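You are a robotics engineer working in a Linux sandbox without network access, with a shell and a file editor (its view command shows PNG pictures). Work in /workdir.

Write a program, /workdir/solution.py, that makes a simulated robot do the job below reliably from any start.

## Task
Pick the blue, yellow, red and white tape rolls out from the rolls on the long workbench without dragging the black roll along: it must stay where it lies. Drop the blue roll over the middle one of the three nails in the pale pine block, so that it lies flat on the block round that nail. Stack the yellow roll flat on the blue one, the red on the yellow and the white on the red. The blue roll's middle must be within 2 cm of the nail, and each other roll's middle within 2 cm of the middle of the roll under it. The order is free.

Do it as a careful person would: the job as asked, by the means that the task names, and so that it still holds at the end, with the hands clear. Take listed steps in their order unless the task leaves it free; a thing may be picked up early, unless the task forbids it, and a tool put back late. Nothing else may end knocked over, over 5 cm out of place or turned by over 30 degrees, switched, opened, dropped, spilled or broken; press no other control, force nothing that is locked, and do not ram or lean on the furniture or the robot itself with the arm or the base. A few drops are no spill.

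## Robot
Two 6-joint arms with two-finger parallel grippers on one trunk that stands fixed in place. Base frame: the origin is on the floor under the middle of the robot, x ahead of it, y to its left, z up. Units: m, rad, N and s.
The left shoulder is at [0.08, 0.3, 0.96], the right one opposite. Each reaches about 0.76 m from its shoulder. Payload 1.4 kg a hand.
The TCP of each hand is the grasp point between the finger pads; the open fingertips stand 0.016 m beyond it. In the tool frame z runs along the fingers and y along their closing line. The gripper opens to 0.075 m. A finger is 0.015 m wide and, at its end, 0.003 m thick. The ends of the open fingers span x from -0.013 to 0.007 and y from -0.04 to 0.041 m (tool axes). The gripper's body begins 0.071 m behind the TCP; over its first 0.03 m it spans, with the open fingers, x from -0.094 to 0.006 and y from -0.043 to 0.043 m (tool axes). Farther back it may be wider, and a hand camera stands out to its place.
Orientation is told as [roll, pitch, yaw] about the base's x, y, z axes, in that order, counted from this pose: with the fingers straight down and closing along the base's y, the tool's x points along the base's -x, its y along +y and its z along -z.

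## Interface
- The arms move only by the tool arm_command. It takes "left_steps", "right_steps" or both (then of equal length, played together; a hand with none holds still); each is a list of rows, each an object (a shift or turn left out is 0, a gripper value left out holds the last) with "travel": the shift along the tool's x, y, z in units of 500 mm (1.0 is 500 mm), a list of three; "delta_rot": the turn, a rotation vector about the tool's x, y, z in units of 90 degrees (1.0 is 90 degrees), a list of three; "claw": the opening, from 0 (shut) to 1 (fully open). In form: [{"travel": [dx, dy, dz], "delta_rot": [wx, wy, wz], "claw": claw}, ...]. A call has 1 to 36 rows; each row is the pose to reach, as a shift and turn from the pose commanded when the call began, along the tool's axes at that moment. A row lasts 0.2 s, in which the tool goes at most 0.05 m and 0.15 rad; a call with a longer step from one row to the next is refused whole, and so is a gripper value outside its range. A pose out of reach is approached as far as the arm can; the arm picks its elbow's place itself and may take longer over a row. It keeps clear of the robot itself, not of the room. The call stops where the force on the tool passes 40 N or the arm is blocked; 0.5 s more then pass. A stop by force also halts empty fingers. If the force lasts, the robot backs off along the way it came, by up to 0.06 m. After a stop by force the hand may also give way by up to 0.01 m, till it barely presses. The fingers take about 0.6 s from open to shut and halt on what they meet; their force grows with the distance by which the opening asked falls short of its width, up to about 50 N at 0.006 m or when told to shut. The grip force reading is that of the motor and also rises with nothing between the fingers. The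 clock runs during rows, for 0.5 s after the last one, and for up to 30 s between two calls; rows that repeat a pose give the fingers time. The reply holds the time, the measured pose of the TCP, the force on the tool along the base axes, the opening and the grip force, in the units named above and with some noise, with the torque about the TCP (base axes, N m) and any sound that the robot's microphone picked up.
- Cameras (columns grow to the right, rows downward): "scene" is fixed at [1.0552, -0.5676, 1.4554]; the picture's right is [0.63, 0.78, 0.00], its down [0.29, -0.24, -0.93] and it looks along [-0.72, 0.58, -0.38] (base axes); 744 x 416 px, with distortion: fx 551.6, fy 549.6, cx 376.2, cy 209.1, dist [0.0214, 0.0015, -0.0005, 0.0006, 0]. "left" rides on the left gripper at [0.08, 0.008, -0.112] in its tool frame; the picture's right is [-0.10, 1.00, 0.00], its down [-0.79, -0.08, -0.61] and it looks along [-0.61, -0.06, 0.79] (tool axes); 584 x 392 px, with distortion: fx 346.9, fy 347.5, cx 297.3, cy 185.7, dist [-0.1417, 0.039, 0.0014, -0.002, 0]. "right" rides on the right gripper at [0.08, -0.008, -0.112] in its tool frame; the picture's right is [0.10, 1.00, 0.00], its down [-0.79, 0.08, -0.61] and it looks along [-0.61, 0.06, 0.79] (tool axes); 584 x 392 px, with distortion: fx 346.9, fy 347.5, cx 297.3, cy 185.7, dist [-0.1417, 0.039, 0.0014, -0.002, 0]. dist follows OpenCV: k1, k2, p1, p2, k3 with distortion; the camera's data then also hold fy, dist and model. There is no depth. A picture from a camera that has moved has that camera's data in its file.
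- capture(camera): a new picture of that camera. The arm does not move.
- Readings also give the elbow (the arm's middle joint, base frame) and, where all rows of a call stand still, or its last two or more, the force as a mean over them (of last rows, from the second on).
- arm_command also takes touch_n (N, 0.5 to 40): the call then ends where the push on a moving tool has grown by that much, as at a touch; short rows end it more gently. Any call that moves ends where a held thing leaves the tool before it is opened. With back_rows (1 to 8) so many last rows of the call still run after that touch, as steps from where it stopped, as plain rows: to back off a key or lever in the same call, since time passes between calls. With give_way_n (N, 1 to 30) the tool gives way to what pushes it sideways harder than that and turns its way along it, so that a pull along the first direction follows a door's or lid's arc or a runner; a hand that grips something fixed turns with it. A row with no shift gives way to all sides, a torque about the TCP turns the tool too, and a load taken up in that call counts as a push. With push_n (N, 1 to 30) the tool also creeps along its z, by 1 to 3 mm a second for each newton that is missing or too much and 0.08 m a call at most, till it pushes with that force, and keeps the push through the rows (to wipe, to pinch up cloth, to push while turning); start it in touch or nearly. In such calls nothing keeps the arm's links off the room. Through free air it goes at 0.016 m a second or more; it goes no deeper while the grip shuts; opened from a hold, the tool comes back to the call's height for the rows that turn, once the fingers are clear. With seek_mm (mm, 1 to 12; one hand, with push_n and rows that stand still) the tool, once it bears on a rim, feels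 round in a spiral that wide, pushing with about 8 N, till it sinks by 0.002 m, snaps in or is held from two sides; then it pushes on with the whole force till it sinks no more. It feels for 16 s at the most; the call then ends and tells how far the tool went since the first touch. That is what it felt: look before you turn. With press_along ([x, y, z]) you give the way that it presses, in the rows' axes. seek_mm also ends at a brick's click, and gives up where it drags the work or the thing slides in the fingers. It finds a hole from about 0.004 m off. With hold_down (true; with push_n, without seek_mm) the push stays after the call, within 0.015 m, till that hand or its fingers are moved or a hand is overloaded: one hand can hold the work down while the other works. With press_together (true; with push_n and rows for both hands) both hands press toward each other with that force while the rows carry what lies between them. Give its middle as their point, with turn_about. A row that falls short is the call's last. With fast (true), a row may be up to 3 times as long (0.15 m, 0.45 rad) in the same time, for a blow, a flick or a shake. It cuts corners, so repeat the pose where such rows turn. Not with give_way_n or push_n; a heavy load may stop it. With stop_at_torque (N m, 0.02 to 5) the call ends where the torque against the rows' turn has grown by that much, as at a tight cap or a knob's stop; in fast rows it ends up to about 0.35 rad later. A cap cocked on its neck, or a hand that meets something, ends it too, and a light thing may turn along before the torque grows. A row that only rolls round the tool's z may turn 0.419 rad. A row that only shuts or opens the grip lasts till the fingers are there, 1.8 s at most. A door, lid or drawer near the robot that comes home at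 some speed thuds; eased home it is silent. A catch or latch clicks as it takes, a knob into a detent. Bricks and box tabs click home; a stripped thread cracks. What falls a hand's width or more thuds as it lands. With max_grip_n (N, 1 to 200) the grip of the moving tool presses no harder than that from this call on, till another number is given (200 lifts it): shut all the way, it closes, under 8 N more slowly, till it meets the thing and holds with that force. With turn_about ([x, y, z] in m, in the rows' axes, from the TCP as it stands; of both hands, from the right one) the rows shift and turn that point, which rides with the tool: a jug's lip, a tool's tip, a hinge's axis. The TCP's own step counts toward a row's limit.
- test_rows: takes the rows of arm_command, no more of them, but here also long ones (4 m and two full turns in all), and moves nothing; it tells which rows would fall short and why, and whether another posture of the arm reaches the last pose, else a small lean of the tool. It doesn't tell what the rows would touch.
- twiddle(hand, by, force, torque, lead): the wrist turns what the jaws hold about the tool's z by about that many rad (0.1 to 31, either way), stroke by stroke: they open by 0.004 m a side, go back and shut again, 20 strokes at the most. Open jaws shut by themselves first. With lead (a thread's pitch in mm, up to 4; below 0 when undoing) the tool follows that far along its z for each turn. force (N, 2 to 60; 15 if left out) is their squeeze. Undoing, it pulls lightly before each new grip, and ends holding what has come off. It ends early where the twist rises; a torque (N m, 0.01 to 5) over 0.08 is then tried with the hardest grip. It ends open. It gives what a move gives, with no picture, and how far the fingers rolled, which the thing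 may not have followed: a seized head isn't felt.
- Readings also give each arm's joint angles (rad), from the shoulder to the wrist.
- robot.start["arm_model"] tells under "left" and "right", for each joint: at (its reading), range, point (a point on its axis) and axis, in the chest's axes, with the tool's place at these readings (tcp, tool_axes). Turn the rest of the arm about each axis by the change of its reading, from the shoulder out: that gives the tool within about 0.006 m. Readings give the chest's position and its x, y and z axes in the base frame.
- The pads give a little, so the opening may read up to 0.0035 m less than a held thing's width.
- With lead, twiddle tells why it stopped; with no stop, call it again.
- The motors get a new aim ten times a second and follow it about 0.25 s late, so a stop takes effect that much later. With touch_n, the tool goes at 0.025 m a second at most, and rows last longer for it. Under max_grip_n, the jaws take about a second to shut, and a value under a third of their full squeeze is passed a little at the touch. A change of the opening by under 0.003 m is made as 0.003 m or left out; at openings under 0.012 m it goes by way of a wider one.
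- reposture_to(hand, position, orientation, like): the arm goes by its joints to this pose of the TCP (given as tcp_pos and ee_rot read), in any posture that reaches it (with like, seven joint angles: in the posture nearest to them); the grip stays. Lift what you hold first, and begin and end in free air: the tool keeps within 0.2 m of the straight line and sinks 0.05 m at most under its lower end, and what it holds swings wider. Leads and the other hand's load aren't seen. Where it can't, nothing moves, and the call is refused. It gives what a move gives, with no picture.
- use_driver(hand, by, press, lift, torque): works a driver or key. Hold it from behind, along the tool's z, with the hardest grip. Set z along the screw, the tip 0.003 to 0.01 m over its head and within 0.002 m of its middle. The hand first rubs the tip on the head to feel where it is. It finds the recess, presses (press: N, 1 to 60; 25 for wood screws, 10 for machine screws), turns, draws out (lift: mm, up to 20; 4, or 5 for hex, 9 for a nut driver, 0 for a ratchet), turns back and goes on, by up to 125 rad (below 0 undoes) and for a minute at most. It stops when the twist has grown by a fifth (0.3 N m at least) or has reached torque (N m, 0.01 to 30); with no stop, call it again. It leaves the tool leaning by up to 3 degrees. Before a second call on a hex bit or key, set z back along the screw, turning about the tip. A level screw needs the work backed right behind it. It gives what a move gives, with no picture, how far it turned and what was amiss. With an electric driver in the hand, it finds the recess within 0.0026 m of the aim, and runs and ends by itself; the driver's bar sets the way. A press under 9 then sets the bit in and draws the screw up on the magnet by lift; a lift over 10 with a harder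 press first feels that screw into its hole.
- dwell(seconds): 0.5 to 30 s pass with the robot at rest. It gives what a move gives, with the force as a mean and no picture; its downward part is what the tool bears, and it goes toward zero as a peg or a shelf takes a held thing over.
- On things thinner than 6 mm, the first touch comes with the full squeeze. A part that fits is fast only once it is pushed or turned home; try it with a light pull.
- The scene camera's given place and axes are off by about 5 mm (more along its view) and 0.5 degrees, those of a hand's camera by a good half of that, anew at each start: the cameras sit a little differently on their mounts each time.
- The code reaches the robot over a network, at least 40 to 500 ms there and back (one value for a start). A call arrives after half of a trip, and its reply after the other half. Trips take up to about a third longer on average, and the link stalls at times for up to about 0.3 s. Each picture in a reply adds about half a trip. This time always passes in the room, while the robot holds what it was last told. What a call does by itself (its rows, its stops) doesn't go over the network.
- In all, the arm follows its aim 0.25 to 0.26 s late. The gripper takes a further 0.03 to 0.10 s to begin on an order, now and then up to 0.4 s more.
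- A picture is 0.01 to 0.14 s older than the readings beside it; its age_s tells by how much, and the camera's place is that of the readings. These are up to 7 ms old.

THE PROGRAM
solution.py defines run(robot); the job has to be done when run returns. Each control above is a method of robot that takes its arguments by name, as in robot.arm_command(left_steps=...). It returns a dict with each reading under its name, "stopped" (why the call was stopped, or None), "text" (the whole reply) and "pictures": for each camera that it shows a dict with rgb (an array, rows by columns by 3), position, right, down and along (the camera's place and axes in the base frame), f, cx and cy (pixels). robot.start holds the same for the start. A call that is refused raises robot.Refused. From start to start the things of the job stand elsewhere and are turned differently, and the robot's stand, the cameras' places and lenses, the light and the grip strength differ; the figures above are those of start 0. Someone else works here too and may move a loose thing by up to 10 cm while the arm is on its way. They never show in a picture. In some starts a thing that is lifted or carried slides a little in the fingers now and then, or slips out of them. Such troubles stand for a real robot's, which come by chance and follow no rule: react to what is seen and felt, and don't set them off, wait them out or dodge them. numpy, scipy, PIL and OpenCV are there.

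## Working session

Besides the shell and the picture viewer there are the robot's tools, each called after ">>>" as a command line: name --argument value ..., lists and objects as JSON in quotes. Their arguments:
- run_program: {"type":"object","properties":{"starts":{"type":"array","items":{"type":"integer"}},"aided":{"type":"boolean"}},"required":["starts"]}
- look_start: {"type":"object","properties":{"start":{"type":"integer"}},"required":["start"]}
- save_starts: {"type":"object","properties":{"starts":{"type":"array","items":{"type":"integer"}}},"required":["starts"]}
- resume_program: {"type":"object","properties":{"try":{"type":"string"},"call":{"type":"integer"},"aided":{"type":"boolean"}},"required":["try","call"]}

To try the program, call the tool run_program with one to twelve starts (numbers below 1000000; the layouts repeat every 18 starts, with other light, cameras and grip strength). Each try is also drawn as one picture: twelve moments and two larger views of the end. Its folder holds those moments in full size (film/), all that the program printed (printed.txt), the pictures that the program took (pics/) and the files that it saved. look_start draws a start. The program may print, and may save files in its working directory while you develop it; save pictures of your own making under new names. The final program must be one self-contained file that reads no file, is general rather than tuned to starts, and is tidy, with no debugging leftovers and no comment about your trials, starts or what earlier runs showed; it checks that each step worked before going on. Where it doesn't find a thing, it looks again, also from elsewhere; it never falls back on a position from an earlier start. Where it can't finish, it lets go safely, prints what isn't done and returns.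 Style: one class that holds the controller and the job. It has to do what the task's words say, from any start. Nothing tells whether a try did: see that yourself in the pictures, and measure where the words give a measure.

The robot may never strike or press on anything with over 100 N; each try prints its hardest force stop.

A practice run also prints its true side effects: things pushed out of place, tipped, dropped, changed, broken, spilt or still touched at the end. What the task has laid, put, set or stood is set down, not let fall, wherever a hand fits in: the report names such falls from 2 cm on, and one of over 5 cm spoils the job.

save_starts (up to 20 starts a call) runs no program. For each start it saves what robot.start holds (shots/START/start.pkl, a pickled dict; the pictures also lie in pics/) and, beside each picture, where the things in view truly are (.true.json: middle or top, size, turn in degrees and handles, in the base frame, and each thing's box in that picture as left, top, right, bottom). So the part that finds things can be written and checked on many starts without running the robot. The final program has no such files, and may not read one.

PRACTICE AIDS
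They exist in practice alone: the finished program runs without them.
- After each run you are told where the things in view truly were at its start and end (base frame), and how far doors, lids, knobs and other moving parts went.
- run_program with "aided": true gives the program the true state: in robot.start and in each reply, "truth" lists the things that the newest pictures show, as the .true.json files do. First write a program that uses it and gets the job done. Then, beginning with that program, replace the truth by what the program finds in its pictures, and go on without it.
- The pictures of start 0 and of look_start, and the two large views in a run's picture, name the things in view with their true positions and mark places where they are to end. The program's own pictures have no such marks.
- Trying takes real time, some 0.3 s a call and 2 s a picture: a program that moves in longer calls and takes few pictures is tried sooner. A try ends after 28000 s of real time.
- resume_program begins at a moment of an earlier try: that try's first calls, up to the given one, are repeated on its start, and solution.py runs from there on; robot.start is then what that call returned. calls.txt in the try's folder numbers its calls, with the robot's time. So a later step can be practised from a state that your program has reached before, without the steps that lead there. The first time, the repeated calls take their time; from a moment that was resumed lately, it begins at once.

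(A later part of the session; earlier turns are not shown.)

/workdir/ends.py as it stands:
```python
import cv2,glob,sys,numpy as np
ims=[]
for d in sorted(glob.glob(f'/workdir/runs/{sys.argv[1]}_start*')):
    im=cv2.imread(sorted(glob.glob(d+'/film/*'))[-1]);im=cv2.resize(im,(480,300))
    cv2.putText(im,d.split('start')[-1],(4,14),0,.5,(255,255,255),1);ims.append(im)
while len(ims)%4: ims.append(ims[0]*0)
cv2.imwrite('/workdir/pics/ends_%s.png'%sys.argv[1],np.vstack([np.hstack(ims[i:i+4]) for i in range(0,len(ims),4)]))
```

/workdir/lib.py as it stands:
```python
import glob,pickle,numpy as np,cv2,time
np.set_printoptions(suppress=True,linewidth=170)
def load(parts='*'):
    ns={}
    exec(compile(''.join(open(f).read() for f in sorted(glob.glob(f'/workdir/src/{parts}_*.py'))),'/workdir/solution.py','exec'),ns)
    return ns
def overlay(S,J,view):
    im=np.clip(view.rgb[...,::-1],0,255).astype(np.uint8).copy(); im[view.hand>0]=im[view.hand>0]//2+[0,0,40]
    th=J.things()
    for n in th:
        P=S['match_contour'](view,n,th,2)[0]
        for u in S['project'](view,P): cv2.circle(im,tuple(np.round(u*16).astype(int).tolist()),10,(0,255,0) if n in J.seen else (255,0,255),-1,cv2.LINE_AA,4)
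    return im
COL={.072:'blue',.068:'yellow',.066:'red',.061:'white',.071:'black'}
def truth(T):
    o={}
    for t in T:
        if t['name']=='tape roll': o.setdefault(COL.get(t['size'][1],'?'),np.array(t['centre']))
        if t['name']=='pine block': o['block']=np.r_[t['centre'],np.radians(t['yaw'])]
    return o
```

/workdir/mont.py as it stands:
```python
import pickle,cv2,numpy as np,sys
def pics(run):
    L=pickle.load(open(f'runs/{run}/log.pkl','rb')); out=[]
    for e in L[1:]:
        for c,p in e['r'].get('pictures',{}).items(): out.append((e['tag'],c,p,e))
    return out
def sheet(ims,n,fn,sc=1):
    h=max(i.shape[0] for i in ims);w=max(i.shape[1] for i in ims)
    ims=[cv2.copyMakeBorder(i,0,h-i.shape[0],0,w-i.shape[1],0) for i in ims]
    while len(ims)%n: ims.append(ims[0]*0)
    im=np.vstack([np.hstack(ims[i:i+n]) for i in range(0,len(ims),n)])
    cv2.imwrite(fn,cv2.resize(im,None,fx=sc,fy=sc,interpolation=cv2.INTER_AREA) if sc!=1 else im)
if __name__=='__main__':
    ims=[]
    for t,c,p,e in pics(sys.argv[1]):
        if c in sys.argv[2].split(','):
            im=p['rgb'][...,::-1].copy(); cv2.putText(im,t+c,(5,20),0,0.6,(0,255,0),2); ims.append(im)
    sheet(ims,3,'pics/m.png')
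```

>>> run_program --starts '[486592,545169,872447,387469,807605,437577,750465,368554,738241,284822,79920,621316]'

```text
start 486592: the program ran to its end; ended at 219 s after 130 calls; force stops 0; side effects: none; picture: runs/041_start486592/film.png
truly, at the start (base frame, m): tape roll middle [0.61, 0.038, 0.977], turned -180.0 degrees; pine block middle [0.612, -0.161, 0.96], turned -123.0 degrees; tape roll middle [0.605, 0.03, 0.958], turned 180.0 degrees; tape roll middle [0.654, 0.015, 0.939], turned -180.0 degrees; tape roll middle [0.599, 0.005, 0.939], turned -180.0 degrees; third started nail middle [0.573, -0.219, 0.995], slid to 0.0 (shut 0.0, open 0.023); second started nail middle [0.612, -0.161, 0.995], slid to 0.0 (shut 0.0, open 0.023); tape roll middle [0.62, 0.08, 0.939], turned -180.0 degrees; first started nail middle [0.651, -0.103, 0.995], slid to 0.0 (shut 0.0, open 0.023); bench vice spindle handle middle [0.382, 0.645, 0.966], turned to -0.0 degrees (shut 0.0, open 4320.0); bench vice moving jaw middle [0.52, 0.645, 1.025], slid to -0.0 (shut 0.0, open 0.072); hex key drawer middle [0.749, -0.46, 0.72], slid to 0.0 (shut 0.0, open 0.296); bench vice swivel body middle [0.616, 0.645, 1.017], turned to 0.0 degrees (shut -45.0, open 45.0); flat file middle [0.787, 0.2, 0.943], turned -89.0 degrees
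truly, at the end (base frame, m): tape roll middle [0.611, -0.162, 0.999], turned 163.0 degrees; pine block middle [0.612, -0.161, 0.96], turned -123.0 degrees; tape roll middle [0.611, -0.164, 1.018], turned 161.0 degrees; tape roll middle [0.613, -0.164, 1.037], turned 163.0 degrees; tape roll middle [0.614, -0.164, 1.056], turned 165.0 degrees; third started nail middle [0.573, -0.219, 0.995], slid to 0.0 (shut 0.0, open 0.023); first started nail middle [0.651, -0.103, 0.995], slid to 0.0 (shut 0.0, open 0.023); tape roll middle [0.62, 0.08, 0.939], turned 180.0 degrees; bench vice spindle handle middle [0.382, 0.645, 0.966], turned to -0.0 degrees (shut 0.0, open 4320.0); bench vice moving jaw middle [0.52, 0.645, 1.025], slid to -0.0 (shut 0.0, open 0.072); bench vice swivel body middle [0.616, 0.645, 1.017], turned to 0.0 degrees (shut -45.0, open 45.0)
truly, parts that move: third started nail slides from 0 (shut) to 23 (open) mm: 0 at the start, 0 to 0 on the way, 0 at the end; second started nail slides from 0 (shut) to 23 (open) mm: 0 at the start, 0 to 0 on the way, 0 at the end; first started nail slides from 0 (shut) to 23 (open) mm: 0 at the start, 0 to 0 on the way, 0 at the end; bench vice spindle handle turns from 0 (shut) to 4320 (open) degrees: -0 at the start, -0 to -0 on the way, -0 at the end; bench vice moving jaw slides from 0 (shut) to 72 (open) mm: -0 at the start, -0 to -0 on the way, -0 at the end; hex key drawer slides from 0 (shut) to 296 (open) mm: 0 at the start, 0 to 0 on the way, 0 at the end; bench vice swivel body turns from -45 (shut) to 45 (open) degrees: 0 at the start, 0 to 0 on the way, 0 at the end; second slotted screw turns from 0 (shut) to 720 (open) degrees: 0 at the start, 0 to 0 on the way, 0 at the end
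Done: the four rolls are stacked round the middle nail.

start 545169: the program ran to its end; ended at 169 s after 128 calls; force stops 0; side effects: none; picture: runs/041_start545169/film.png
truly, at the start (base frame, m): tape roll middle [0.56, 0.238, 0.977], turned -180.0 degrees; pine block middle [0.552, 0.032, 0.96], turned 9.0 degrees; tape roll middle [0.555, 0.23, 0.958], turned 180.0 degrees; tape roll middle [0.604, 0.215, 0.939], turned -180.0 degrees; tape roll middle [0.549, 0.205, 0.939], turned -180.0 degrees; tape roll middle [0.57, 0.28, 0.939], turned -180.0 degrees; first started nail middle [0.483, 0.022, 0.995], slid to 0.0 (shut 0.0, open 0.023); second started nail middle [0.552, 0.032, 0.995], slid to 0.0 (shut 0.0, open 0.023); hex key middle [0.683, -0.286, 0.706], turned -92.0 degrees; third started nail middle [0.621, 0.042, 0.995], slid to 0.0 (shut 0.0, open 0.023); hex key middle [0.683, -0.165, 0.706], turned -89.0 degrees; hex key drawer middle [0.699, -0.26, 0.72], slid to 0.0 (shut 0.0, open 0.296); flat file middle [0.737, 0.4, 0.943], turned -89.0 degrees
truly, at the end (base frame, m): tape roll middle [0.555, 0.03, 0.999], turned 159.0 degrees; pine block middle [0.552, 0.032, 0.96], turned 9.0 degrees; tape roll middle [0.556, 0.03, 1.018], turned 118.0 degrees; tape roll middle [0.562, 0.029, 1.037], turned -179.0 degrees; tape roll middle [0.565, 0.029, 1.056], turned 121.0 degrees; tape roll middle [0.57, 0.28, 0.939], turned 180.0 degrees; first started nail middle [0.483, 0.022, 0.995], slid to 0.0 (shut 0.0, open 0.023); third started nail middle [0.621, 0.042, 0.995], slid to 0.0 (shut 0.0, open 0.023); flat file middle [0.737, 0.4, 0.943], turned -89.0 degrees; flat screwdriver middle [0.792, 0.405, 0.943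], turned -91.0 degrees
truly, parts that move: first started nail slides from 0 (shut) to 23 (open) mm: 0 at the start, 0 to 0 on the way, 0 at the end; second started nail slides from 0 (shut) to 23 (open) mm: 0 at the start, 0 to 0 on the way, 0 at the end; third started nail slides from 0 (shut) to 23 (open) mm: 0 at the start, 0 to 0 on the way, 0 at the end; hex key drawer slides from 0 (shut) to 296 (open) mm: 0 at the start, 0 to 0 on the way, 0 at the end; first slotted screw turns from 0 (shut) to 720 (open) degrees: 0 at the start, 0 to 0 on the way, 0 at the end; second slotted screw turns from 0 (shut) to 720 (open) degrees: 0 at the start, 0 to 0 on the way, 0 at the end
Done: the four rolls are stacked round the middle nail.

start 872447: the program ran to its end; ended at 348 s after 212 calls; force stops 0; side effects: none; picture: runs/041_start872447/film.png
truly, at the start (base frame, m): tape roll middle [0.61, 0.088, 0.977], turned -180.0 degrees; pine block middle [0.617, -0.111, 0.96], turned -83.0 degrees; tape roll middle [0.605, 0.08, 0.958], turned 180.0 degrees; tape roll middle [0.654, 0.065, 0.939], turned -180.0 degrees; tape roll middle [0.599, 0.055, 0.939], turned -180.0 degrees; third started nail middle [0.625, -0.18, 0.995], slid to 0.0 (shut 0.0, open 0.023); tape roll middle [0.62, 0.13, 0.939], turned -180.0 degrees; second started nail middle [0.617, -0.111, 0.995], slid to 0.0 (shut 0.0, open 0.023); first started nail middle [0.609, -0.042, 0.995], slid to 0.0 (shut 0.0, open 0.023); bench vice spindle handle middle [0.382, 0.695, 0.966], turned to -0.0 degrees (shut 0.0, open 4320.0); hex key drawer middle [0.749, -0.41, 0.72], slid to 0.0 (shut 0.0, open 0.296); flat file middle [0.787, 0.25, 0.943], turned -89.0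 degrees; bench vice moving jaw middle [0.52, 0.695, 1.025], slid to -0.0 (shut 0.0, open 0.072); drill bit drawer middle [0.749, -0.41, 0.627], slid to 0.0 (shut 0.0, open 0.296)
truly, at the end (base frame, m): tape roll middle [0.618, -0.113, 0.999], turned 169.0 degrees; pine block middle [0.617, -0.111, 0.96], turned -83.0 degrees; tape roll middle [0.617, -0.112, 1.018], turned 173.0 degrees; tape roll middle [0.618, -0.116, 1.037], turned 174.0 degrees; tape roll middle [0.618, -0.118, 1.056], turned -130.0 degrees; third started nail middle [0.625, -0.18, 0.995], slid to 0.0 (shut 0.0, open 0.023); tape roll middle [0.613, 0.133, 0.939], turned 179.0 degrees; first started nail middle [0.609, -0.042, 0.995], slid to 0.0 (shut 0.0, open 0.023); bench vice spindle handle middle [0.382, 0.695, 0.966], turned to -0.0 degrees (shut 0.0, open 4320.0); bench vice moving jaw middle [0.52, 0.695, 1.025], slid to -0.0 (shut 0.0, open 0.072)
truly, parts that move: third started nail slides from 0 (shut) to 23 (open) mm: 0 at the start, 0 to 0 on the way, 0 at the end; second started nail slides from 0 (shut) to 23 (open) mm: 0 at the start, 0 to 0 on the way, 0 at the end; first started nail slides from 0 (shut) to 23 (open) mm: 0 at the start, 0 to 0 on the way, 0 at the end; bench vice spindle handle turns from 0 (shut) to 4320 (open) degrees: -0 at the start, -0 to -0 on the way, -0 at the end; hex key drawer slides from 0 (shut) to 296 (open) mm: 0 at the start, 0 to 0 on the way, 0 at the end; bench vice moving jaw slides from 0 (shut) to 72 (open) mm: -0 at the start, -0 to -0 on the way, -0 at the end; drill bit drawer slides from 0 (shut) to 296 (open) mm: 0 at the start, 0 to 0 on the way, 0 at the end; second slotted screw turns from 0 (shut) to 720 (open) degrees: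 0 at the start, 0 to 0 on the way, 0 at the end
Setback: the red roll isn't where it was
Setback: the yellow one has moved
Done: the four rolls are stacked round the middle nail.

start 387469: the program ran to its end; ended at 200 s after 135 calls; force stops 0; side effects: none; picture: runs/041_start387469/film.png
truly, at the start (base frame, m): tape roll middle [0.56, 0.188, 0.977], turned -180.0 degrees; pine block middle [0.56, -0.012, 0.96], turned -177.0 degrees; tape roll middle [0.555, 0.18, 0.958], turned 180.0 degrees; tape roll middle [0.604, 0.165, 0.939], turned -180.0 degrees; tape roll middle [0.549, 0.155, 0.939], turned -180.0 degrees; tape roll middle [0.57, 0.23, 0.939], turned -180.0 degrees; third started nail middle [0.49, -0.016, 0.995], slid to 0.0 (shut 0.0, open 0.023); second started nail middle [0.56, -0.012, 0.995], slid to 0.0 (shut 0.0, open 0.023); hex key middle [0.683, -0.336, 0.706], turned -92.0 degrees; hex key middle [0.683, -0.215, 0.706], turned -89.0 degrees; hex key drawer middle [0.699, -0.31, 0.72], slid to 0.0 (shut 0.0, open 0.296); flat file middle [0.737, 0.35, 0.943], turned -89.0 degrees; first started nail middle [0.63, -0.008, 0.995], slid to 0.0 (shut 0.0, open 0.023)
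truly, at the end (base frame, m): tape roll middle [0.562, -0.015, 0.999], turned 173.0 degrees; pine block middle [0.56, -0.012, 0.96], turned -177.0 degrees; tape roll middle [0.562, -0.017, 1.018], turned -145.0 degrees; tape roll middle [0.566, -0.022, 1.037], turned 177.0 degrees; tape roll middle [0.565, -0.023, 1.056], turned 118.0 degrees; tape roll middle [0.57, 0.23, 0.939], turned 180.0 degrees; third started nail middle [0.49, -0.016, 0.995], slid to 0.0 (shut 0.0, open 0.023); flat file middle [0.737, 0.35, 0.943], turned -89.0 degrees; first started nail middle [0.63, -0.008, 0.995], slid to 0.0 (shut 0.0, open 0.023); flat screwdriver middle [0.792, 0.355, 0.943], turned -91.0 degrees
truly, parts that move: third started nail slides from 0 (shut) to 23 (open) mm: 0 at the start, 0 to 0 on the way, 0 at the end; second started nail slides from 0 (shut) to 23 (open) mm: 0 at the start, 0 to 0 on the way, 0 at the end; hex key drawer slides from 0 (shut) to 296 (open) mm: 0 at the start, 0 to 0 on the way, 0 at the end; first started nail slides from 0 (shut) to 23 (open) mm: 0 at the start, 0 to 0 on the way, 0 at the end; first slotted screw turns from 0 (shut) to 720 (open) degrees: 0 at the start, 0 to 0 on the way, 0 at the end; second slotted screw turns from 0 (shut) to 720 (open) degrees: 0 at the start, 0 to 0 on the way, 0 at the end
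Done: the four rolls are stacked round the middle nail.

start 807605: the program ran to its end; ended at 176 s after 136 calls; force stops 0; side effects: none; picture: runs/041_start807605/film.png
truly, at the start (base frame, m): tape roll middle [0.56, 0.088, 0.977], turned -180.0 degrees; pine block middle [0.555, -0.111, 0.96], turned -15.0 degrees; tape roll middle [0.555, 0.08, 0.958], turned 180.0 degrees; tape roll middle [0.604, 0.065, 0.939], turned -180.0 degrees; tape roll middle [0.549, 0.055, 0.939], turned -180.0 degrees; first started nail middle [0.487, -0.093, 0.995], slid to 0.0 (shut 0.0, open 0.023); tape roll middle [0.57, 0.13, 0.939], turned -180.0 degrees; second started nail middle [0.555, -0.111, 0.995], slid to 0.0 (shut 0.0, open 0.023); third started nail middle [0.623, -0.129, 0.995], slid to 0.0 (shut 0.0, open 0.023); bench vice spindle handle middle [0.332, 0.695, 0.966], turned to -0.0 degrees (shut 0.0, open 4320.0); hex key middle [0.683, -0.315, 0.706], turned -89.0 degrees; hex key middle [0.683, -0.436, 0.706], turned -92.0 degrees; hex key drawer middle [0.699, -0.41, 0.72], slid to 0.0 (shut 0.0, open 0.296)
truly, at the end (base frame, m): tape roll middle [0.554, -0.113, 0.999], turned 172.0 degrees; pine block middle [0.555, -0.111, 0.96], turned -15.0 degrees; tape roll middle [0.553, -0.115, 1.018], turned 172.0 degrees; tape roll middle [0.552, -0.119, 1.037], turned 171.0 degrees; tape roll middle [0.553, -0.118, 1.056], turned 171.0 degrees; first started nail middle [0.487, -0.093, 0.995], slid to 0.0 (shut 0.0, open 0.023); tape roll middle [0.57, 0.13, 0.939], turned 180.0 degrees; third started nail middle [0.623, -0.129, 0.995], slid to 0.0 (shut 0.0, open 0.023); flat file middle [0.737, 0.25, 0.943], turned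 -89.0 degrees; bench vice moving jaw middle [0.47, 0.695, 1.025], slid to -0.0 (shut 0.0, open 0.072); bench vice spindle handle middle [0.332, 0.695, 0.966], turned to -0.0 degrees (shut 0.0, open 4320.0); flat screwdriver middle [0.792, 0.255, 0.943], turned -91.0 degrees; bench vice swivel body middle [0.566, 0.695, 1.017], turned to 0.0 degrees (shut -45.0, open 45.0)
truly, parts that move: first started nail slides from 0 (shut) to 23 (open) mm: 0 at the start, 0 to 0 on the way, 0 at the end; second started nail slides from 0 (shut) to 23 (open) mm: 0 at the start, 0 to 0 on the way, 0 at the end; third started nail slides from 0 (shut) to 23 (open) mm: 0 at the start, 0 to 0 on the way, 0 at the end; bench vice spindle handle turns from 0 (shut) to 4320 (open) degrees: -0 at the start, -0 to -0 on the way, -0 at the end; hex key drawer slides from 0 (shut) to 296 (open) mm: 0 at the start, 0 to 0 on the way, 0 at the end; bench vice moving jaw slides from 0 (shut) to 72 (open) mm: -0 at the start, -0 to -0 on the way, -0 at the end; bench vice swivel body turns from -45 (shut) to 45 (open) degrees: 0 at the start, 0 to 0 on the way, 0 at the end; second slotted screw turns from 0 (shut) to 720 (open) degrees: 0 at the start, 0 to 0 on the way, 0 at the end
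Done: the four rolls are stacked round the middle nail.

start 437577: the program ran to its end; ended at 208 s after 152 calls; force stops 0; side effects: none; picture: runs/041_start437577/film.png
truly, at the start (base frame, m): tape roll middle [0.56, 0.138, 0.977], turned -180.0 degrees; pine block middle [0.563, -0.063, 0.96], turned -51.0 degrees; tape roll middle [0.555, 0.13, 0.958], turned 180.0 degrees; tape roll middle [0.604, 0.115, 0.939], turned -180.0 degrees; tape roll middle [0.549, 0.105, 0.939], turned -180.0 degrees; tape roll middle [0.57, 0.18, 0.939], turned -180.0 degrees; second started nail middle [0.563, -0.063, 0.995], slid to 0.0 (shut 0.0, open 0.023); third started nail middle [0.607, -0.118, 0.995], slid to 0.0 (shut 0.0, open 0.023); first started nail middle [0.519, -0.008, 0.995], slid to 0.0 (shut 0.0, open 0.023); hex key middle [0.683, -0.265, 0.706], turned -89.0 degrees; hex key middle [0.683, -0.386, 0.706], turned -92.0 degrees; hex key drawer middle [0.699, -0.36, 0.72], slid to 0.0 (shut 0.0, open 0.296); flat file middle [0.737, 0.3, 0.943], turned -89.0 degrees
truly, at the end (base frame, m): tape roll middle [0.566, -0.066, 0.999], turned 174.0 degrees; pine block middle [0.563, -0.063, 0.96], turned -51.0 degrees; tape roll middle [0.566, -0.069, 1.018], turned 173.0 degrees; tape roll middle [0.567, -0.073, 1.037], turned 173.0 degrees; tape roll middle [0.567, -0.072, 1.056], turned -121.0 degrees; tape roll middle [0.57, 0.18, 0.939], turned 180.0 degrees; third started nail middle [0.607, -0.118, 0.995], slid to 0.0 (shut 0.0, open 0.023); first started nail middle [0.519, -0.008, 0.995], slid to 0.0 (shut 0.0, open 0.023); flat file middle [0.737, 0.3, 0.943], turned -89.0 degrees; flat screwdriver middle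 [0.792, 0.305, 0.943], turned -91.0 degrees
truly, parts that move: second started nail slides from 0 (shut) to 23 (open) mm: 0 at the start, 0 to 0 on the way, 0 at the end; third started nail slides from 0 (shut) to 23 (open) mm: 0 at the start, 0 to 0 on the way, 0 at the end; first started nail slides from 0 (shut) to 23 (open) mm: 0 at the start, 0 to 0 on the way, 0 at the end; hex key drawer slides from 0 (shut) to 296 (open) mm: 0 at the start, 0 to 0 on the way, 0 at the end; second slotted screw turns from 0 (shut) to 720 (open) degrees: 0 at the start, 0 to 0 on the way, 0 at the end
Done: the four rolls are stacked round the middle nail.

start 750465: the program ran to its end; ended at 214 s after 168 calls; force stops 0; side effects: none; picture: runs/041_start750465/film.png
truly, at the start (base frame, m): tape roll middle [0.56, 0.088, 0.977], turned -180.0 degrees; pine block middle [0.553, -0.12, 0.96], turned -6.0 degrees; tape roll middle [0.555, 0.08, 0.958], turned 180.0 degrees; tape roll middle [0.604, 0.065, 0.939], turned -180.0 degrees; tape roll middle [0.549, 0.055, 0.939], turned -180.0 degrees; first started nail middle [0.483, -0.113, 0.995], slid to 0.0 (shut 0.0, open 0.023); tape roll middle [0.57, 0.13, 0.939], turned -180.0 degrees; second started nail middle [0.553, -0.12, 0.995], slid to 0.0 (shut 0.0, open 0.023); third started nail middle [0.623, -0.127, 0.995], slid to 0.0 (shut 0.0, open 0.023); bench vice spindle handle middle [0.332, 0.695, 0.966], turned to -0.0 degrees (shut 0.0, open 4320.0); hex key middle [0.683, -0.315, 0.706], turned -89.0 degrees; hex key drawer middle [0.699, -0.41, 0.72], slid to 0.0 (shut 0.0, open 0.296)
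truly, at the end (base frame, m): tape roll middle [0.552, -0.122, 0.999], turned 172.0 degrees; pine block middle [0.553, -0.12, 0.96], turned -6.0 degrees; tape roll middle [0.553, -0.122, 1.018], turned 165.0 degrees; tape roll middle [0.555, -0.122, 1.037], turned 170.0 degrees; tape roll middle [0.556, -0.122, 1.056], turned 167.0 degrees; first started nail middle [0.483, -0.113, 0.995], slid to 0.0 (shut 0.0, open 0.023); tape roll middle [0.57, 0.13, 0.939], turned 180.0 degrees; third started nail middle [0.623, -0.127, 0.995], slid to 0.0 (shut 0.0, open 0.023); flat file middle [0.737, 0.25, 0.943], turned -89.0 degrees; bench vice moving jaw middle [0.47, 0.695, 1.025], slid to -0.0 (shut 0.0, open 0.072); bench vice spindle handle middle [0.332, 0.695, 0.966], turned to -0.0 degrees (shut 0.0, open 4320.0)
truly, parts that move: first started nail slides from 0 (shut) to 23 (open) mm: 0 at the start, 0 to 0 on the way, 0 at the end; second started nail slides from 0 (shut) to 23 (open) mm: 0 at the start, 0 to 0 on the way, 0 at the end; third started nail slides from 0 (shut) to 23 (open) mm: 0 at the start, 0 to 0 on the way, 0 at the end; bench vice spindle handle turns from 0 (shut) to 4320 (open) degrees: -0 at the start, -0 to -0 on the way, -0 at the end; hex key drawer slides from 0 (shut) to 296 (open) mm: 0 at the start, 0 to 0 on the way, 0 at the end; bench vice moving jaw slides from 0 (shut) to 72 (open) mm: -0 at the start, -0 to -0 on the way, -0 at the end; bench vice swivel body turns from -45 (shut) to 45 (open) degrees: 0 at the start, 0 to 0 on the way, 0 at the end; second slotted screw turns from 0 (shut) to 720 (open) degrees: 0 at the start, 0 to 0 on the way, 0 at the end
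Setback: the white one has moved
Done: the four rolls are stacked round the middle nail.

start 368554: the program ran to its end; ended at 309 s after 179 calls; force stops 0; side effects: none; picture: runs/041_start368554/film.png
truly, at the start (base frame, m): tape roll middle [0.56, 0.138, 0.977], turned -180.0 degrees; pine block middle [0.558, -0.062, 0.96], turned 126.0 degrees; tape roll middle [0.555, 0.13, 0.958], turned 180.0 degrees; tape roll middle [0.604, 0.115, 0.939], turned -180.0 degrees; tape roll middle [0.549, 0.105, 0.939], turned -180.0 degrees; tape roll middle [0.57, 0.18, 0.939], turned -180.0 degrees; first started nail middle [0.599, -0.119, 0.995], slid to 0.0 (shut 0.0, open 0.023); second started nail middle [0.558, -0.062, 0.995], slid to 0.0 (shut 0.0, open 0.023); third started nail middle [0.517, -0.005, 0.995], slid to 0.0 (shut 0.0, open 0.023); hex key middle [0.683, -0.265, 0.706], turned -89.0 degrees; hex key drawer middle [0.699, -0.36, 0.72], slid to 0.0 (shut 0.0, open 0.296); flat file middle [0.737, 0.3, 0.943], turned -89.0 degrees
truly, at the end (base frame, m): tape roll middle [0.561, -0.067, 0.999], turned 172.0 degrees; pine block middle [0.558, -0.062, 0.96], turned 126.0 degrees; tape roll middle [0.563, -0.067, 1.018], turned 173.0 degrees; tape roll middle [0.564, -0.072, 1.037], turned 174.0 degrees; tape roll middle [0.564, -0.074, 1.056], turned -124.0 degrees; tape roll middle [0.57, 0.18, 0.939], turned 180.0 degrees; first started nail middle [0.599, -0.119, 0.995], slid to 0.0 (shut 0.0, open 0.023); third started nail middle [0.517, -0.005, 0.995], slid to 0.0 (shut 0.0, open 0.023); flat file middle [0.737, 0.3, 0.943], turned -89.0 degrees; flat screwdriver middle [0.792, 0.305, 0.943], turned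 -91.0 degrees
truly, parts that move: first started nail slides from 0 (shut) to 23 (open) mm: 0 at the start, 0 to 0 on the way, 0 at the end; second started nail slides from 0 (shut) to 23 (open) mm: 0 at the start, 0 to 0 on the way, 0 at the end; third started nail slides from 0 (shut) to 23 (open) mm: 0 at the start, 0 to 0 on the way, 0 at the end; hex key drawer slides from 0 (shut) to 296 (open) mm: 0 at the start, 0 to 0 on the way, 0 at the end; second slotted screw turns from 0 (shut) to 720 (open) degrees: 0 at the start, 0 to 0 on the way, 0 at the end; first slotted screw turns from 0 (shut) to 720 (open) degrees: 0 at the start, 0 to 0 on the way, 0 at the end
Done: the four rolls are stacked round the middle nail.

start 738241: the program ran to its end; ended at 294 s after 243 calls; force stops 0; side effects: none; picture: runs/041_start738241/film.png
truly, at the start (base frame, m): tape roll middle [0.56, 0.088, 0.977], turned -180.0 degrees; pine block middle [0.565, -0.11, 0.96], turned 131.0 degrees; tape roll middle [0.555, 0.08, 0.958], turned 180.0 degrees; tape roll middle [0.604, 0.065, 0.939], turned -180.0 degrees; tape roll middle [0.549, 0.055, 0.939], turned -180.0 degrees; tape roll middle [0.57, 0.13, 0.939], turned -180.0 degrees; second started nail middle [0.565, -0.11, 0.995], slid to 0.0 (shut 0.0, open 0.023); third started nail middle [0.519, -0.057, 0.995], slid to 0.0 (shut 0.0, open 0.023); first started nail middle [0.611, -0.163, 0.995], slid to 0.0 (shut 0.0, open 0.023); bench vice spindle handle middle [0.332, 0.695, 0.966], turned to -0.0 degrees (shut 0.0, open 4320.0); hex key middle [0.683, -0.315, 0.706], turned -89.0 degrees; hex key middle [0.683, -0.436, 0.706], turned -92.0 degrees; hex key drawer middle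 [0.699, -0.41, 0.72], slid to 0.0 (shut 0.0, open 0.296)
truly, at the end (base frame, m): tape roll middle [0.565, -0.111, 0.999], turned 168.0 degrees; pine block middle [0.565, -0.11, 0.96], turned 131.0 degrees; tape roll middle [0.566, -0.112, 1.018], turned 167.0 degrees; tape roll middle [0.57, -0.113, 1.037], turned 171.0 degrees; tape roll middle [0.57, -0.112, 1.056], turned -130.0 degrees; first started nail middle [0.611, -0.163, 0.995], slid to 0.0 (shut 0.0, open 0.023); third started nail middle [0.519, -0.057, 0.995], slid to 0.0 (shut 0.0, open 0.023); tape roll middle [0.57, 0.13, 0.939], turned -180.0 degrees; flat file middle [0.737, 0.25, 0.943], turned -89.0 degrees; bench vice moving jaw middle [0.47, 0.695, 1.025], slid to -0.0 (shut 0.0, open 0.072); bench vice spindle handle middle [0.332, 0.695, 0.966], turned to -0.0 degrees (shut 0.0, open 4320.0)
truly, parts that move: second started nail slides from 0 (shut) to 23 (open) mm: 0 at the start, 0 to 0 on the way, 0 at the end; third started nail slides from 0 (shut) to 23 (open) mm: 0 at the start, 0 to 0 on the way, 0 at the end; first started nail slides from 0 (shut) to 23 (open) mm: 0 at the start, 0 to 0 on the way, 0 at the end; bench vice spindle handle turns from 0 (shut) to 4320 (open) degrees: -0 at the start, -0 to -0 on the way, -0 at the end; hex key drawer slides from 0 (shut) to 296 (open) mm: 0 at the start, 0 to 0 on the way, 0 at the end; bench vice moving jaw slides from 0 (shut) to 72 (open) mm: -0 at the start, -0 to -0 on the way, -0 at the end; bench vice swivel body turns from -45 (shut) to 45 (open) degrees: 0 at the start, 0 to 0 on the way, 0 at the end; second slotted screw turns from 0 (shut) to 720 (open) degrees: 0 at the start, 0 to 0 on the way, 0 at the end
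Done: the four rolls are stacked round the middle nail.

start 284822: the program ran to its end; ended at 188 s after 126 calls; force stops 0; side effects: none; picture: runs/041_start284822/film.png
truly, at the start (base frame, m): tape roll middle [0.56, 0.188, 0.977], turned -180.0 degrees; pine block middle [0.561, -0.01, 0.96], turned 32.0 degrees; tape roll middle [0.555, 0.18, 0.958], turned 180.0 degrees; tape roll middle [0.604, 0.165, 0.939], turned -180.0 degrees; tape roll middle [0.549, 0.155, 0.939], turned -180.0 degrees; tape roll middle [0.57, 0.23, 0.939], turned -180.0 degrees; first started nail middle [0.502, -0.047, 0.995], slid to 0.0 (shut 0.0, open 0.023); second started nail middle [0.561, -0.01, 0.995], slid to 0.0 (shut 0.0, open 0.023); hex key middle [0.683, -0.215, 0.706], turned -89.0 degrees; hex key drawer middle [0.699, -0.31, 0.72], slid to 0.0 (shut 0.0, open 0.296); third started nail middle [0.62, 0.027, 0.995], slid to 0.0 (shut 0.0, open 0.023); flat file middle [0.737, 0.35, 0.943], turned -89.0 degrees
truly, at the end (base frame, m): tape roll middle [0.562, -0.013, 0.999], turned 178.0 degrees; pine block middle [0.561, -0.01, 0.96], turned 32.0 degrees; tape roll middle [0.561, -0.018, 1.018], turned -148.0 degrees; tape roll middle [0.562, -0.018, 1.037], turned 178.0 degrees; tape roll middle [0.562, -0.02, 1.056], turned 178.0 degrees; tape roll middle [0.57, 0.23, 0.939], turned 180.0 degrees; first started nail middle [0.502, -0.047, 0.995], slid to 0.0 (shut 0.0, open 0.023); third started nail middle [0.62, 0.027, 0.995], slid to 0.0 (shut 0.0, open 0.023); flat file middle [0.737, 0.35, 0.943], turned -89.0 degrees; flat screwdriver middle [0.792, 0.355, 0.943], turned -91.0 degrees
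truly, parts that move: first started nail slides from 0 (shut) to 23 (open) mm: 0 at the start, 0 to 0 on the way, 0 at the end; second started nail slides from 0 (shut) to 23 (open) mm: 0 at the start, 0 to 0 on the way, 0 at the end; hex key drawer slides from 0 (shut) to 296 (open) mm: 0 at the start, 0 to 0 on the way, 0 at the end; third started nail slides from 0 (shut) to 23 (open) mm: 0 at the start, 0 to 0 on the way, 0 at the end; second slotted screw turns from 0 (shut) to 720 (open) degrees: 0 at the start, 0 to 0 on the way, 0 at the end; first slotted screw turns from 0 (shut) to 720 (open) degrees: 0 at the start, 0 to 0 on the way, 0 at the end
Done: the four rolls are stacked round the middle nail.

start 79920: the program ran to its end; ended at 216 s after 159 calls; force stops 0; side effects: none; picture: runs/041_start79920/film.png
truly, at the start (base frame, m): tape roll middle [0.56, 0.088, 0.977], turned -180.0 degrees; pine block middle [0.565, -0.11, 0.96], turned -45.0 degrees; tape roll middle [0.555, 0.08, 0.958], turned 180.0 degrees; tape roll middle [0.604, 0.065, 0.939], turned -180.0 degrees; tape roll middle [0.549, 0.055, 0.939], turned -180.0 degrees; tape roll middle [0.57, 0.13, 0.939], turned -180.0 degrees; first started nail middle [0.516, -0.06, 0.995], slid to 0.0 (shut 0.0, open 0.023); second started nail middle [0.565, -0.11, 0.995], slid to 0.0 (shut 0.0, open 0.023); third started nail middle [0.614, -0.16, 0.995], slid to 0.0 (shut 0.0, open 0.023); bench vice spindle handle middle [0.332, 0.695, 0.966], turned to -0.0 degrees (shut 0.0, open 4320.0); hex key middle [0.683, -0.315, 0.706], turned -89.0 degrees; hex key middle [0.683, -0.436, 0.706], turned -92.0 degrees; hex key drawer middle [0.699, -0.41,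 0.72], slid to 0.0 (shut 0.0, open 0.296); bench vice moving jaw middle [0.47, 0.695, 1.025], slid to -0.0 (shut 0.0, open 0.072)
truly, at the end (base frame, m): tape roll middle [0.564, -0.112, 0.999], turned 163.0 degrees; pine block middle [0.565, -0.11, 0.96], turned -45.0 degrees; tape roll middle [0.564, -0.111, 1.018], turned 171.0 degrees; tape roll middle [0.568, -0.115, 1.037], turned 167.0 degrees; tape roll middle [0.567, -0.112, 1.056], turned -128.0 degrees; first started nail middle [0.516, -0.06, 0.995], slid to 0.0 (shut 0.0, open 0.023); third started nail middle [0.614, -0.16, 0.995], slid to 0.0 (shut 0.0, open 0.023); tape roll middle [0.57, 0.13, 0.939], turned 180.0 degrees; bench vice moving jaw middle [0.47, 0.695, 1.025], slid to -0.0 (shut 0.0, open 0.072); flat file middle [0.737, 0.25, 0.943], turned -89.0 degrees; bench vice spindle handle middle [0.332, 0.695, 0.966], turned to -0.0 degrees (shut 0.0, open 4320.0); bench vice swivel body middle [0.566, 0.695, 1.017], turned to 0.0 degrees (shut -45.0, open 45.0)
truly, parts that move: first started nail slides from 0 (shut) to 23 (open) mm: 0 at the start, 0 to 0 on the way, 0 at the end; second started nail slides from 0 (shut) to 23 (open) mm: 0 at the start, 0 to 0 on the way, 0 at the end; third started nail slides from 0 (shut) to 23 (open) mm: 0 at the start, 0 to 0 on the way, 0 at the end; bench vice spindle handle turns from 0 (shut) to 4320 (open) degrees: -0 at the start, -0 to -0 on the way, -0 at the end; hex key drawer slides from 0 (shut) to 296 (open) mm: 0 at the start, 0 to 0 on the way, 0 at the end; bench vice moving jaw slides from 0 (shut) to 72 (open) mm: -0 at the start, -0 to -0 on the way, -0 at the end; bench vice swivel body turns from -45 (shut) to 45 (open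) degrees: 0 at the start, 0 to 0 on the way, 0 at the end; second slotted screw turns from 0 (shut) to 720 (open) degrees: 0 at the start, 0 to 0 on the way, 0 at the end
Done: the four rolls are stacked round the middle nail.

start 621316: the program ran to its end; ended at 161 s after 132 calls; force stops 0; side effects: none; picture: runs/041_start621316/film.png
truly, at the start (base frame, m): tape roll middle [0.56, 0.238, 0.977], turned -180.0 degrees; pine block middle [0.558, 0.033, 0.96], turned -117.0 degrees; tape roll middle [0.555, 0.23, 0.958], turned 180.0 degrees; tape roll middle [0.604, 0.215, 0.939], turned -180.0 degrees; tape roll middle [0.549, 0.205, 0.939], turned -180.0 degrees; tape roll middle [0.57, 0.28, 0.939], turned -180.0 degrees; first started nail middle [0.59, 0.095, 0.995], slid to 0.0 (shut 0.0, open 0.023); second started nail middle [0.558, 0.033, 0.995], slid to 0.0 (shut 0.0, open 0.023); hex key middle [0.683, -0.286, 0.706], turned -92.0 degrees; hex key middle [0.683, -0.165, 0.706], turned -89.0 degrees; hex key drawer middle [0.699, -0.26, 0.72], slid to 0.0 (shut 0.0, open 0.296); flat file middle [0.737, 0.4, 0.943], turned -89.0 degrees
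truly, at the end (base frame, m): tape roll middle [0.559, 0.032, 0.999], turned 159.0 degrees; pine block middle [0.558, 0.033, 0.96], turned -117.0 degrees; tape roll middle [0.564, 0.029, 1.018], turned 126.0 degrees; tape roll middle [0.568, 0.026, 1.037], turned 178.0 degrees; tape roll middle [0.571, 0.025, 1.056], turned 143.0 degrees; tape roll middle [0.57, 0.28, 0.939], turned -180.0 degrees; first started nail middle [0.59, 0.095, 0.995], slid to 0.0 (shut 0.0, open 0.023); third started nail middle [0.526, -0.029, 0.995], slid to 0.0 (shut 0.0, open 0.023); flat file middle [0.737, 0.4, 0.943], turned -89.0 degrees; flat screwdriver middle [0.792, 0.405, 0.943], turned -91.0 degrees
truly, parts that move: first started nail slides from 0 (shut) to 23 (open) mm: 0 at the start, 0 to 0 on the way, 0 at the end; second started nail slides from 0 (shut) to 23 (open) mm: 0 at the start, 0 to 0 on the way, 0 at the end; hex key drawer slides from 0 (shut) to 296 (open) mm: 0 at the start, 0 to 0 on the way, 0 at the end; third started nail slides from 0 (shut) to 23 (open) mm: 0 at the start, 0 to 0 on the way, 0 at the end; first slotted screw turns from 0 (shut) to 720 (open) degrees: 0 at the start, 0 to 0 on the way, 0 at the end; second slotted screw turns from 0 (shut) to 720 (open) degrees: 0 at the start, 0 to 0 on the way, 0 at the end
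Done: the four rolls are stacked round the middle nail.
```

```bash
cd /workdir && python3 ends.py 041 && cat runs/041_start872447/printed.txt && cut -c1-170 runs/041_start872447/calls.txt | head -130; ls runs/041_start872447/pics | head -100; cat show.py
```

```text
Setback: the red roll isn't where it was
Setback: the yellow one has moved
Done: the four rolls are stacked round the middle nail.
1 2.5 s arm_command
2 5.0 s arm_command
3 5.4 s capture
4 10.2 s arm_command
5 10.6 s capture
6 18.1 s arm_command
7 18.5 s capture
8 22.6 s arm_command
9 25.8 s arm_command
10 26.2 s capture
11 29.8 s arm_command
12 30.2 s capture
13 32.8 s arm_command
14 33.2 s capture
15 34.2 s capture
16 36.1 s arm_command
17 36.5 s capture
18 38.8 s arm_command
19 39.2 s capture
20 41.7 s arm_command
21 42.1 s capture
22 44.8 s arm_command
23 46.5 s arm_command
24 48.8 s arm_command
25 49.2 s capture
26 53.4 s arm_command
27 53.8 s capture
28 54.8 s capture
29 57.0 s arm_command
30 57.4 s capture
31 59.1 s arm_command
32 59.5 s capture
33 62.0 s arm_command
34 62.4 s capture
35 64.2 s arm_command
36 65.3 s arm_command
37 66.4 s arm_command
38 67.5 s arm_command
39 68.7 s arm_command
40 69.8 s arm_command
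41 70.9 s arm_command
42 72.0 s arm_command
43 73.1 s arm_command
44 74.7 s arm_command
45 77.2 s arm_command
46 77.6 s capture
47 81.7 s arm_command
48 82.1 s capture
49 84.2 s arm_command
50 84.6 s capture
51 86.9 s arm_command
52 88.1 s arm_command
53 89.2 s arm_command
54 89.6 s capture
55 92.1 s arm_command
56 92.5 s capture
57 95.3 s arm_command
58 96.9 s arm_command
59 99.2 s arm_command
60 99.7 s capture
61 103.0 s arm_command
62 103.4 s capture
63 105.1 s arm_command
64 105.5 s capture
65 107.0 s arm_command
66 108.8 s arm_command
67 111.3 s arm_command
68 111.7 s capture
69 116.5 s arm_command
70 120.4 s arm_command
71 120.8 s capture
72 123.0 s arm_command
73 123.4 s capture
74 125.8 s arm_command
75 126.9 s arm_command
76 127.3 s capture
77 130.1 s arm_command
78 131.2 s arm_command
79 131.6 s capture
80 133.3 s arm_command
81 135.8 s arm_command
82 136.2 s capture
83 138.9 s arm_command
84 139.3 s capture
85 141.5 s arm_command
86 141.9 s capture
87 143.9 s arm_command
88 146.5 s arm_command
89 146.9 s capture
90 150.1 s arm_command
91 150.5 s capture
92 154.9 s arm_command
93 155.4 s capture
94 157.5 s arm_command
95 157.9 s capture
96 160.5 s arm_command
97 160.9 s capture
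98 163.3 s arm_command
99 164.5 s arm_command
100 165.6 s arm_command
101 166.7 s arm_command
102 167.8 s arm_command
103 169.0 s arm_command
104 169.4 s capture
105 172.2 s arm_command
106 173.9 s arm_command
107 176.2 s arm_command
108 176.6 s capture
109 180.2 s arm_command
110 180.6 s capture
111 182.1 s arm_command
112 182.5 s capture
113 183.9 s arm_command
114 185.0 s arm_command
115 186.2 s arm_command
116 187.3 s arm_command
117 188.4 s arm_command
118 190.3 s arm_command
119 192.8 s arm_command
120 193.2 s capture
121 196.8 s arm_command
122 197.2 s capture
123 199.0 s arm_command
124 199.4 s capture
125 201.6 s arm_command
126 202.1 s capture
127 204.4 s arm_command
128 204.9 s capture
129 207.6 s arm_command
130 209.3 s arm_command
000_left.json
000_left.png
000_right.json
000_right.png
000_scene.json
000_scene.png
003_scene.json
003_scene.png
005_left.json
005_left.png
009_left.json
009_left.png
013_right.json
013_right.png
015_right.json
015_right.png
018_scene.json
018_scene.png
019_right.json
019_right.png
021_right.json
021_right.png
024_right.json
024_right.png
026_right.json
026_right.png
031_right.json
031_right.png
034_scene.json
034_scene.png
035_right.json
035_right.png
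037_right.json
037_right.png
040_right.json
040_right.png
042_right.json
042_right.png
057_right.json
057_right.png
059_right.json
059_right.png
062_right.json
062_right.png
066_right.json
066_right.png
069_right.json
069_right.png
074_right.json
074_right.png
077_right.json
077_right.png
079_right.json
079_right.png
084_right.json
084_right.png
088_left.json
088_left.png
091_left.json
091_left.png
094_left.json
094_left.png
098_left.json
098_left.png
101_left.json
101_left.png
104_left.json
104_left.png
106_left.json
106_left.png
110_left.json
110_left.png
112_left.json
112_left.png
115_left.json
115_left.png
117_left.json
117_left.png
119_left.json
119_left.png
127_left.json
127_left.png
132_left.json
132_left.png
134_left.json
134_left.png
137_left.json
137_left.png
146_left.json
146_left.png
148_left.json
148_left.png
150_left.json
150_left.png
152_left.json
152_left.png
155_left.json
155_left.png
159_left.json
159_left.png
from lib import *
from mont import sheet
import sys,os
S=load('[ab]')
def getlog(run):
    d=sorted(glob.glob(f'/workdir/runs/{run}*'))[-1];return pickle.load(open(d+'/log.pkl','rb'))
def draw(e,i,marks=True):
    c,p=list(e['r']['pictures'].items())[0];v=S['make_view'](p);im=np.ascontiguousarray(p['rgb'][...,::-1])
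    if 'dbg' in e and marks:
        d=e['dbg'];v.eye,v.axes=d['eye'],d['axes'];v.hand=np.unpackbits(d['hand'])[:v.hand.size].reshape(v.hand.shape)
        v.colours={n:v.pale for n in S['RADIUS']}
        for n in set(d['things'])-{'bench'}:
            try: P=S['match_contour'](v,n,d['things'],2,1)[0]
            except Exception: continue
            for u in S['project'](v,P): cv2.circle(im,tuple(np.round(u*16).astype(int).tolist()),16,(0,255,0) if n in d['seen'] else (255,0,255),-1,cv2.LINE_AA,4)
    cv2.putText(im,f'{i}{c[0]}',(5,385),0,0.8,(0,255,255),2);return im[:392,-584:]
if __name__=='__main__':
    L=getlog(sys.argv[1]);idx=[i for i,e in enumerate(L) if e['f']=='capture']
    if len(sys.argv)>2:
        a=sys.argv[2];idx=[i for i in idx if int(a.split('-')[0])<=i<=int(a.split('-')[1])] if '-' in a else [int(x) for x in a.split(',')]
    n=3 if len(idx)<=9 else 4
    sheet([draw(L[i],i) for i in idx[:16]],min(n,len(idx)),'pics/m.png',float(sys.argv[3]) if len(sys.argv)>3 else (.8 if n==3 else .65))
```

View /workdir/pics/ends_041.png

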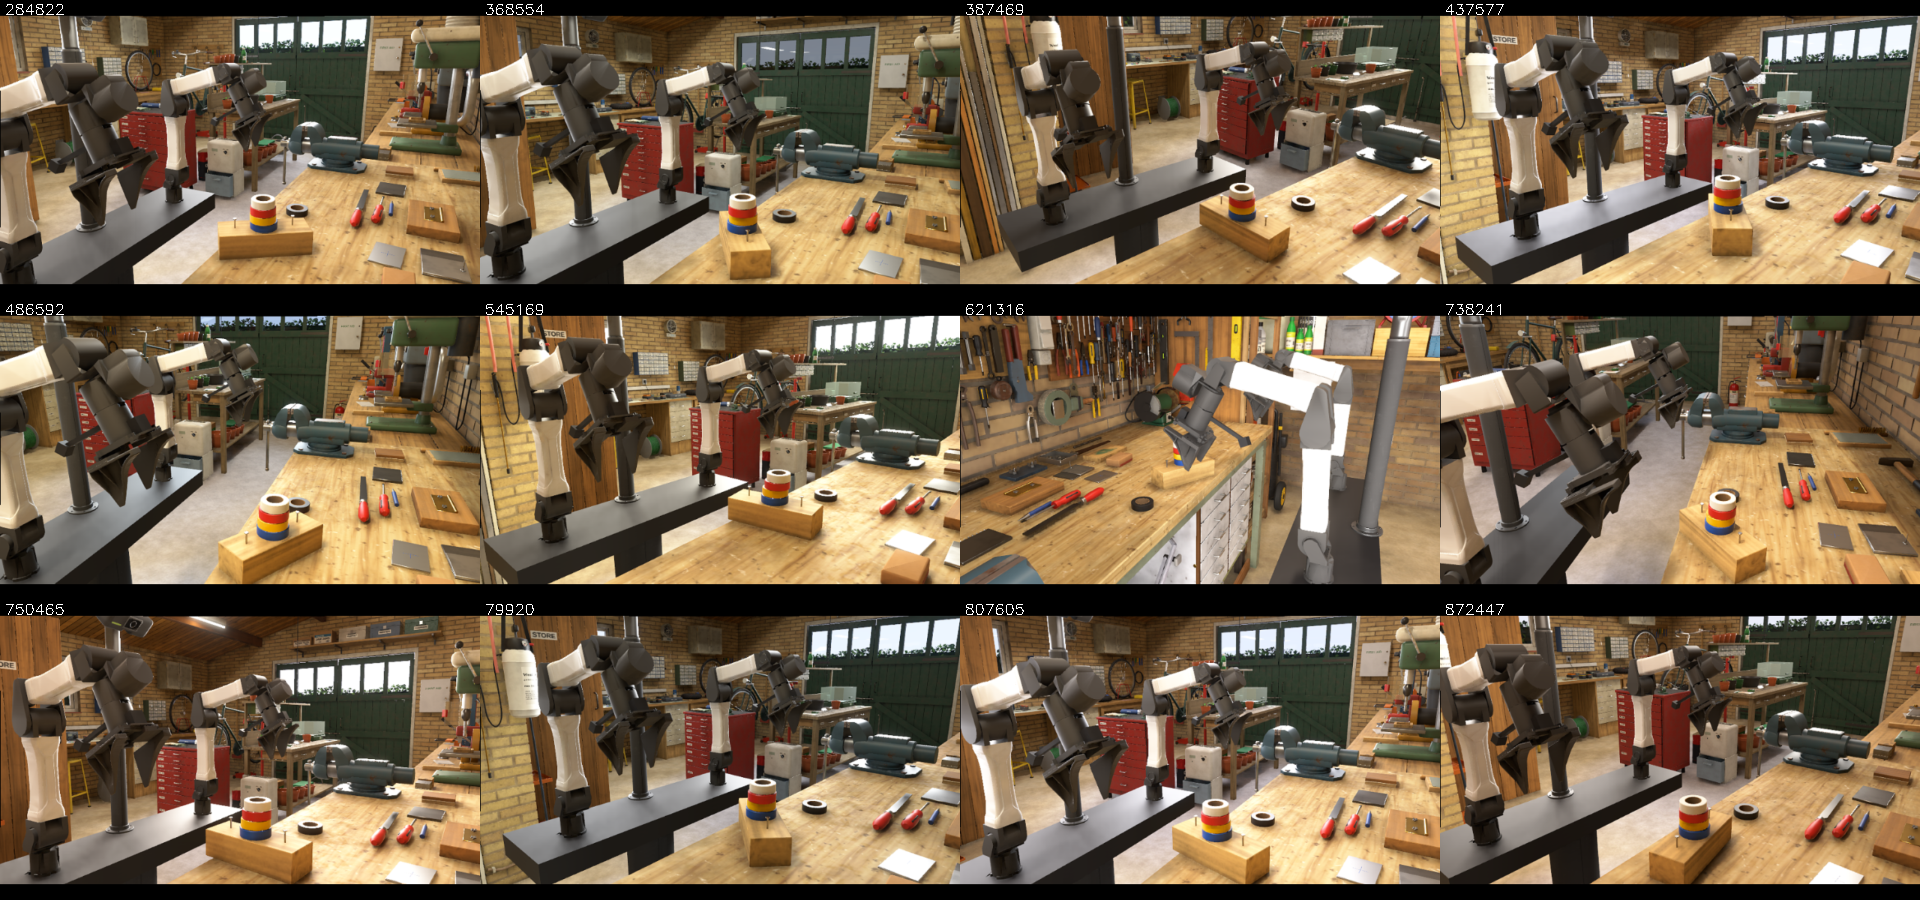

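```bash
cd /workdir && python3 - <<'E'
import cv2,glob,numpy as np,os
fs=sorted(f for f in glob.glob('runs/041_start872447/pics/*.png') if 'scene' not in f)
print(len(fs),[os.path.basename(f)[:5] for f in fs])
def sheet(fs,out,n=5,s=0.62):
    ims=[]
    for f in fs:
        im=cv2.imread(f);cv2.putText(im,os.path.basename(f)[:5],(5,385),0,0.9,(0,255,255),2);ims.append(cv2.resize(im,None,fx=s,fy=s,interpolation=cv2.INTER_AREA))
    while len(ims)%n: ims.append(ims[0]*0)
    cv2.imwrite(out,np.vstack([np.hstack(ims[i:i+n]) for i in range(0,len(ims),n)]))
sheet(fs[2:27],'pics/k872447_a.png');sheet(fs[27:52],'pics/k872447_b.png');sheet(fs[52:],'pics/k872447_c.png')
E
```

```text
75 ['000_l', '000_r', '005_l', '009_l', '013_r', '015_r', '019_r', '021_r', '024_r', '026_r', '031_r', '035_r', '037_r', '040_r', '042_r', '057_r', '059_r', '062_r', '066_r', '069_r', '074_r', '077_r', '079_r', '084_r', '088_l', '091_l', '094_l', '098_l', '101_l', '104_l', '106_l', '110_l', '112_l', '115_l', '117_l', '119_l', '127_l', '132_l', '134_l', '137_l', '146_l', '148_l', '150_l', '152_l', '155_l', '159_l', '162_l', '164_l', '168_l', '171_l', '173_l', '175_l', '177_l', '182_l', '184_l', '186_l', '196_l', '198_l', '201_l', '203_l', '205_l', '207_l', '212_l', '214_l', '216_l', '221_l', '225_r', '227_r', '229_r', '231_r', '236_r', '238_r', '240_r', '244_r', '247_r']
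```

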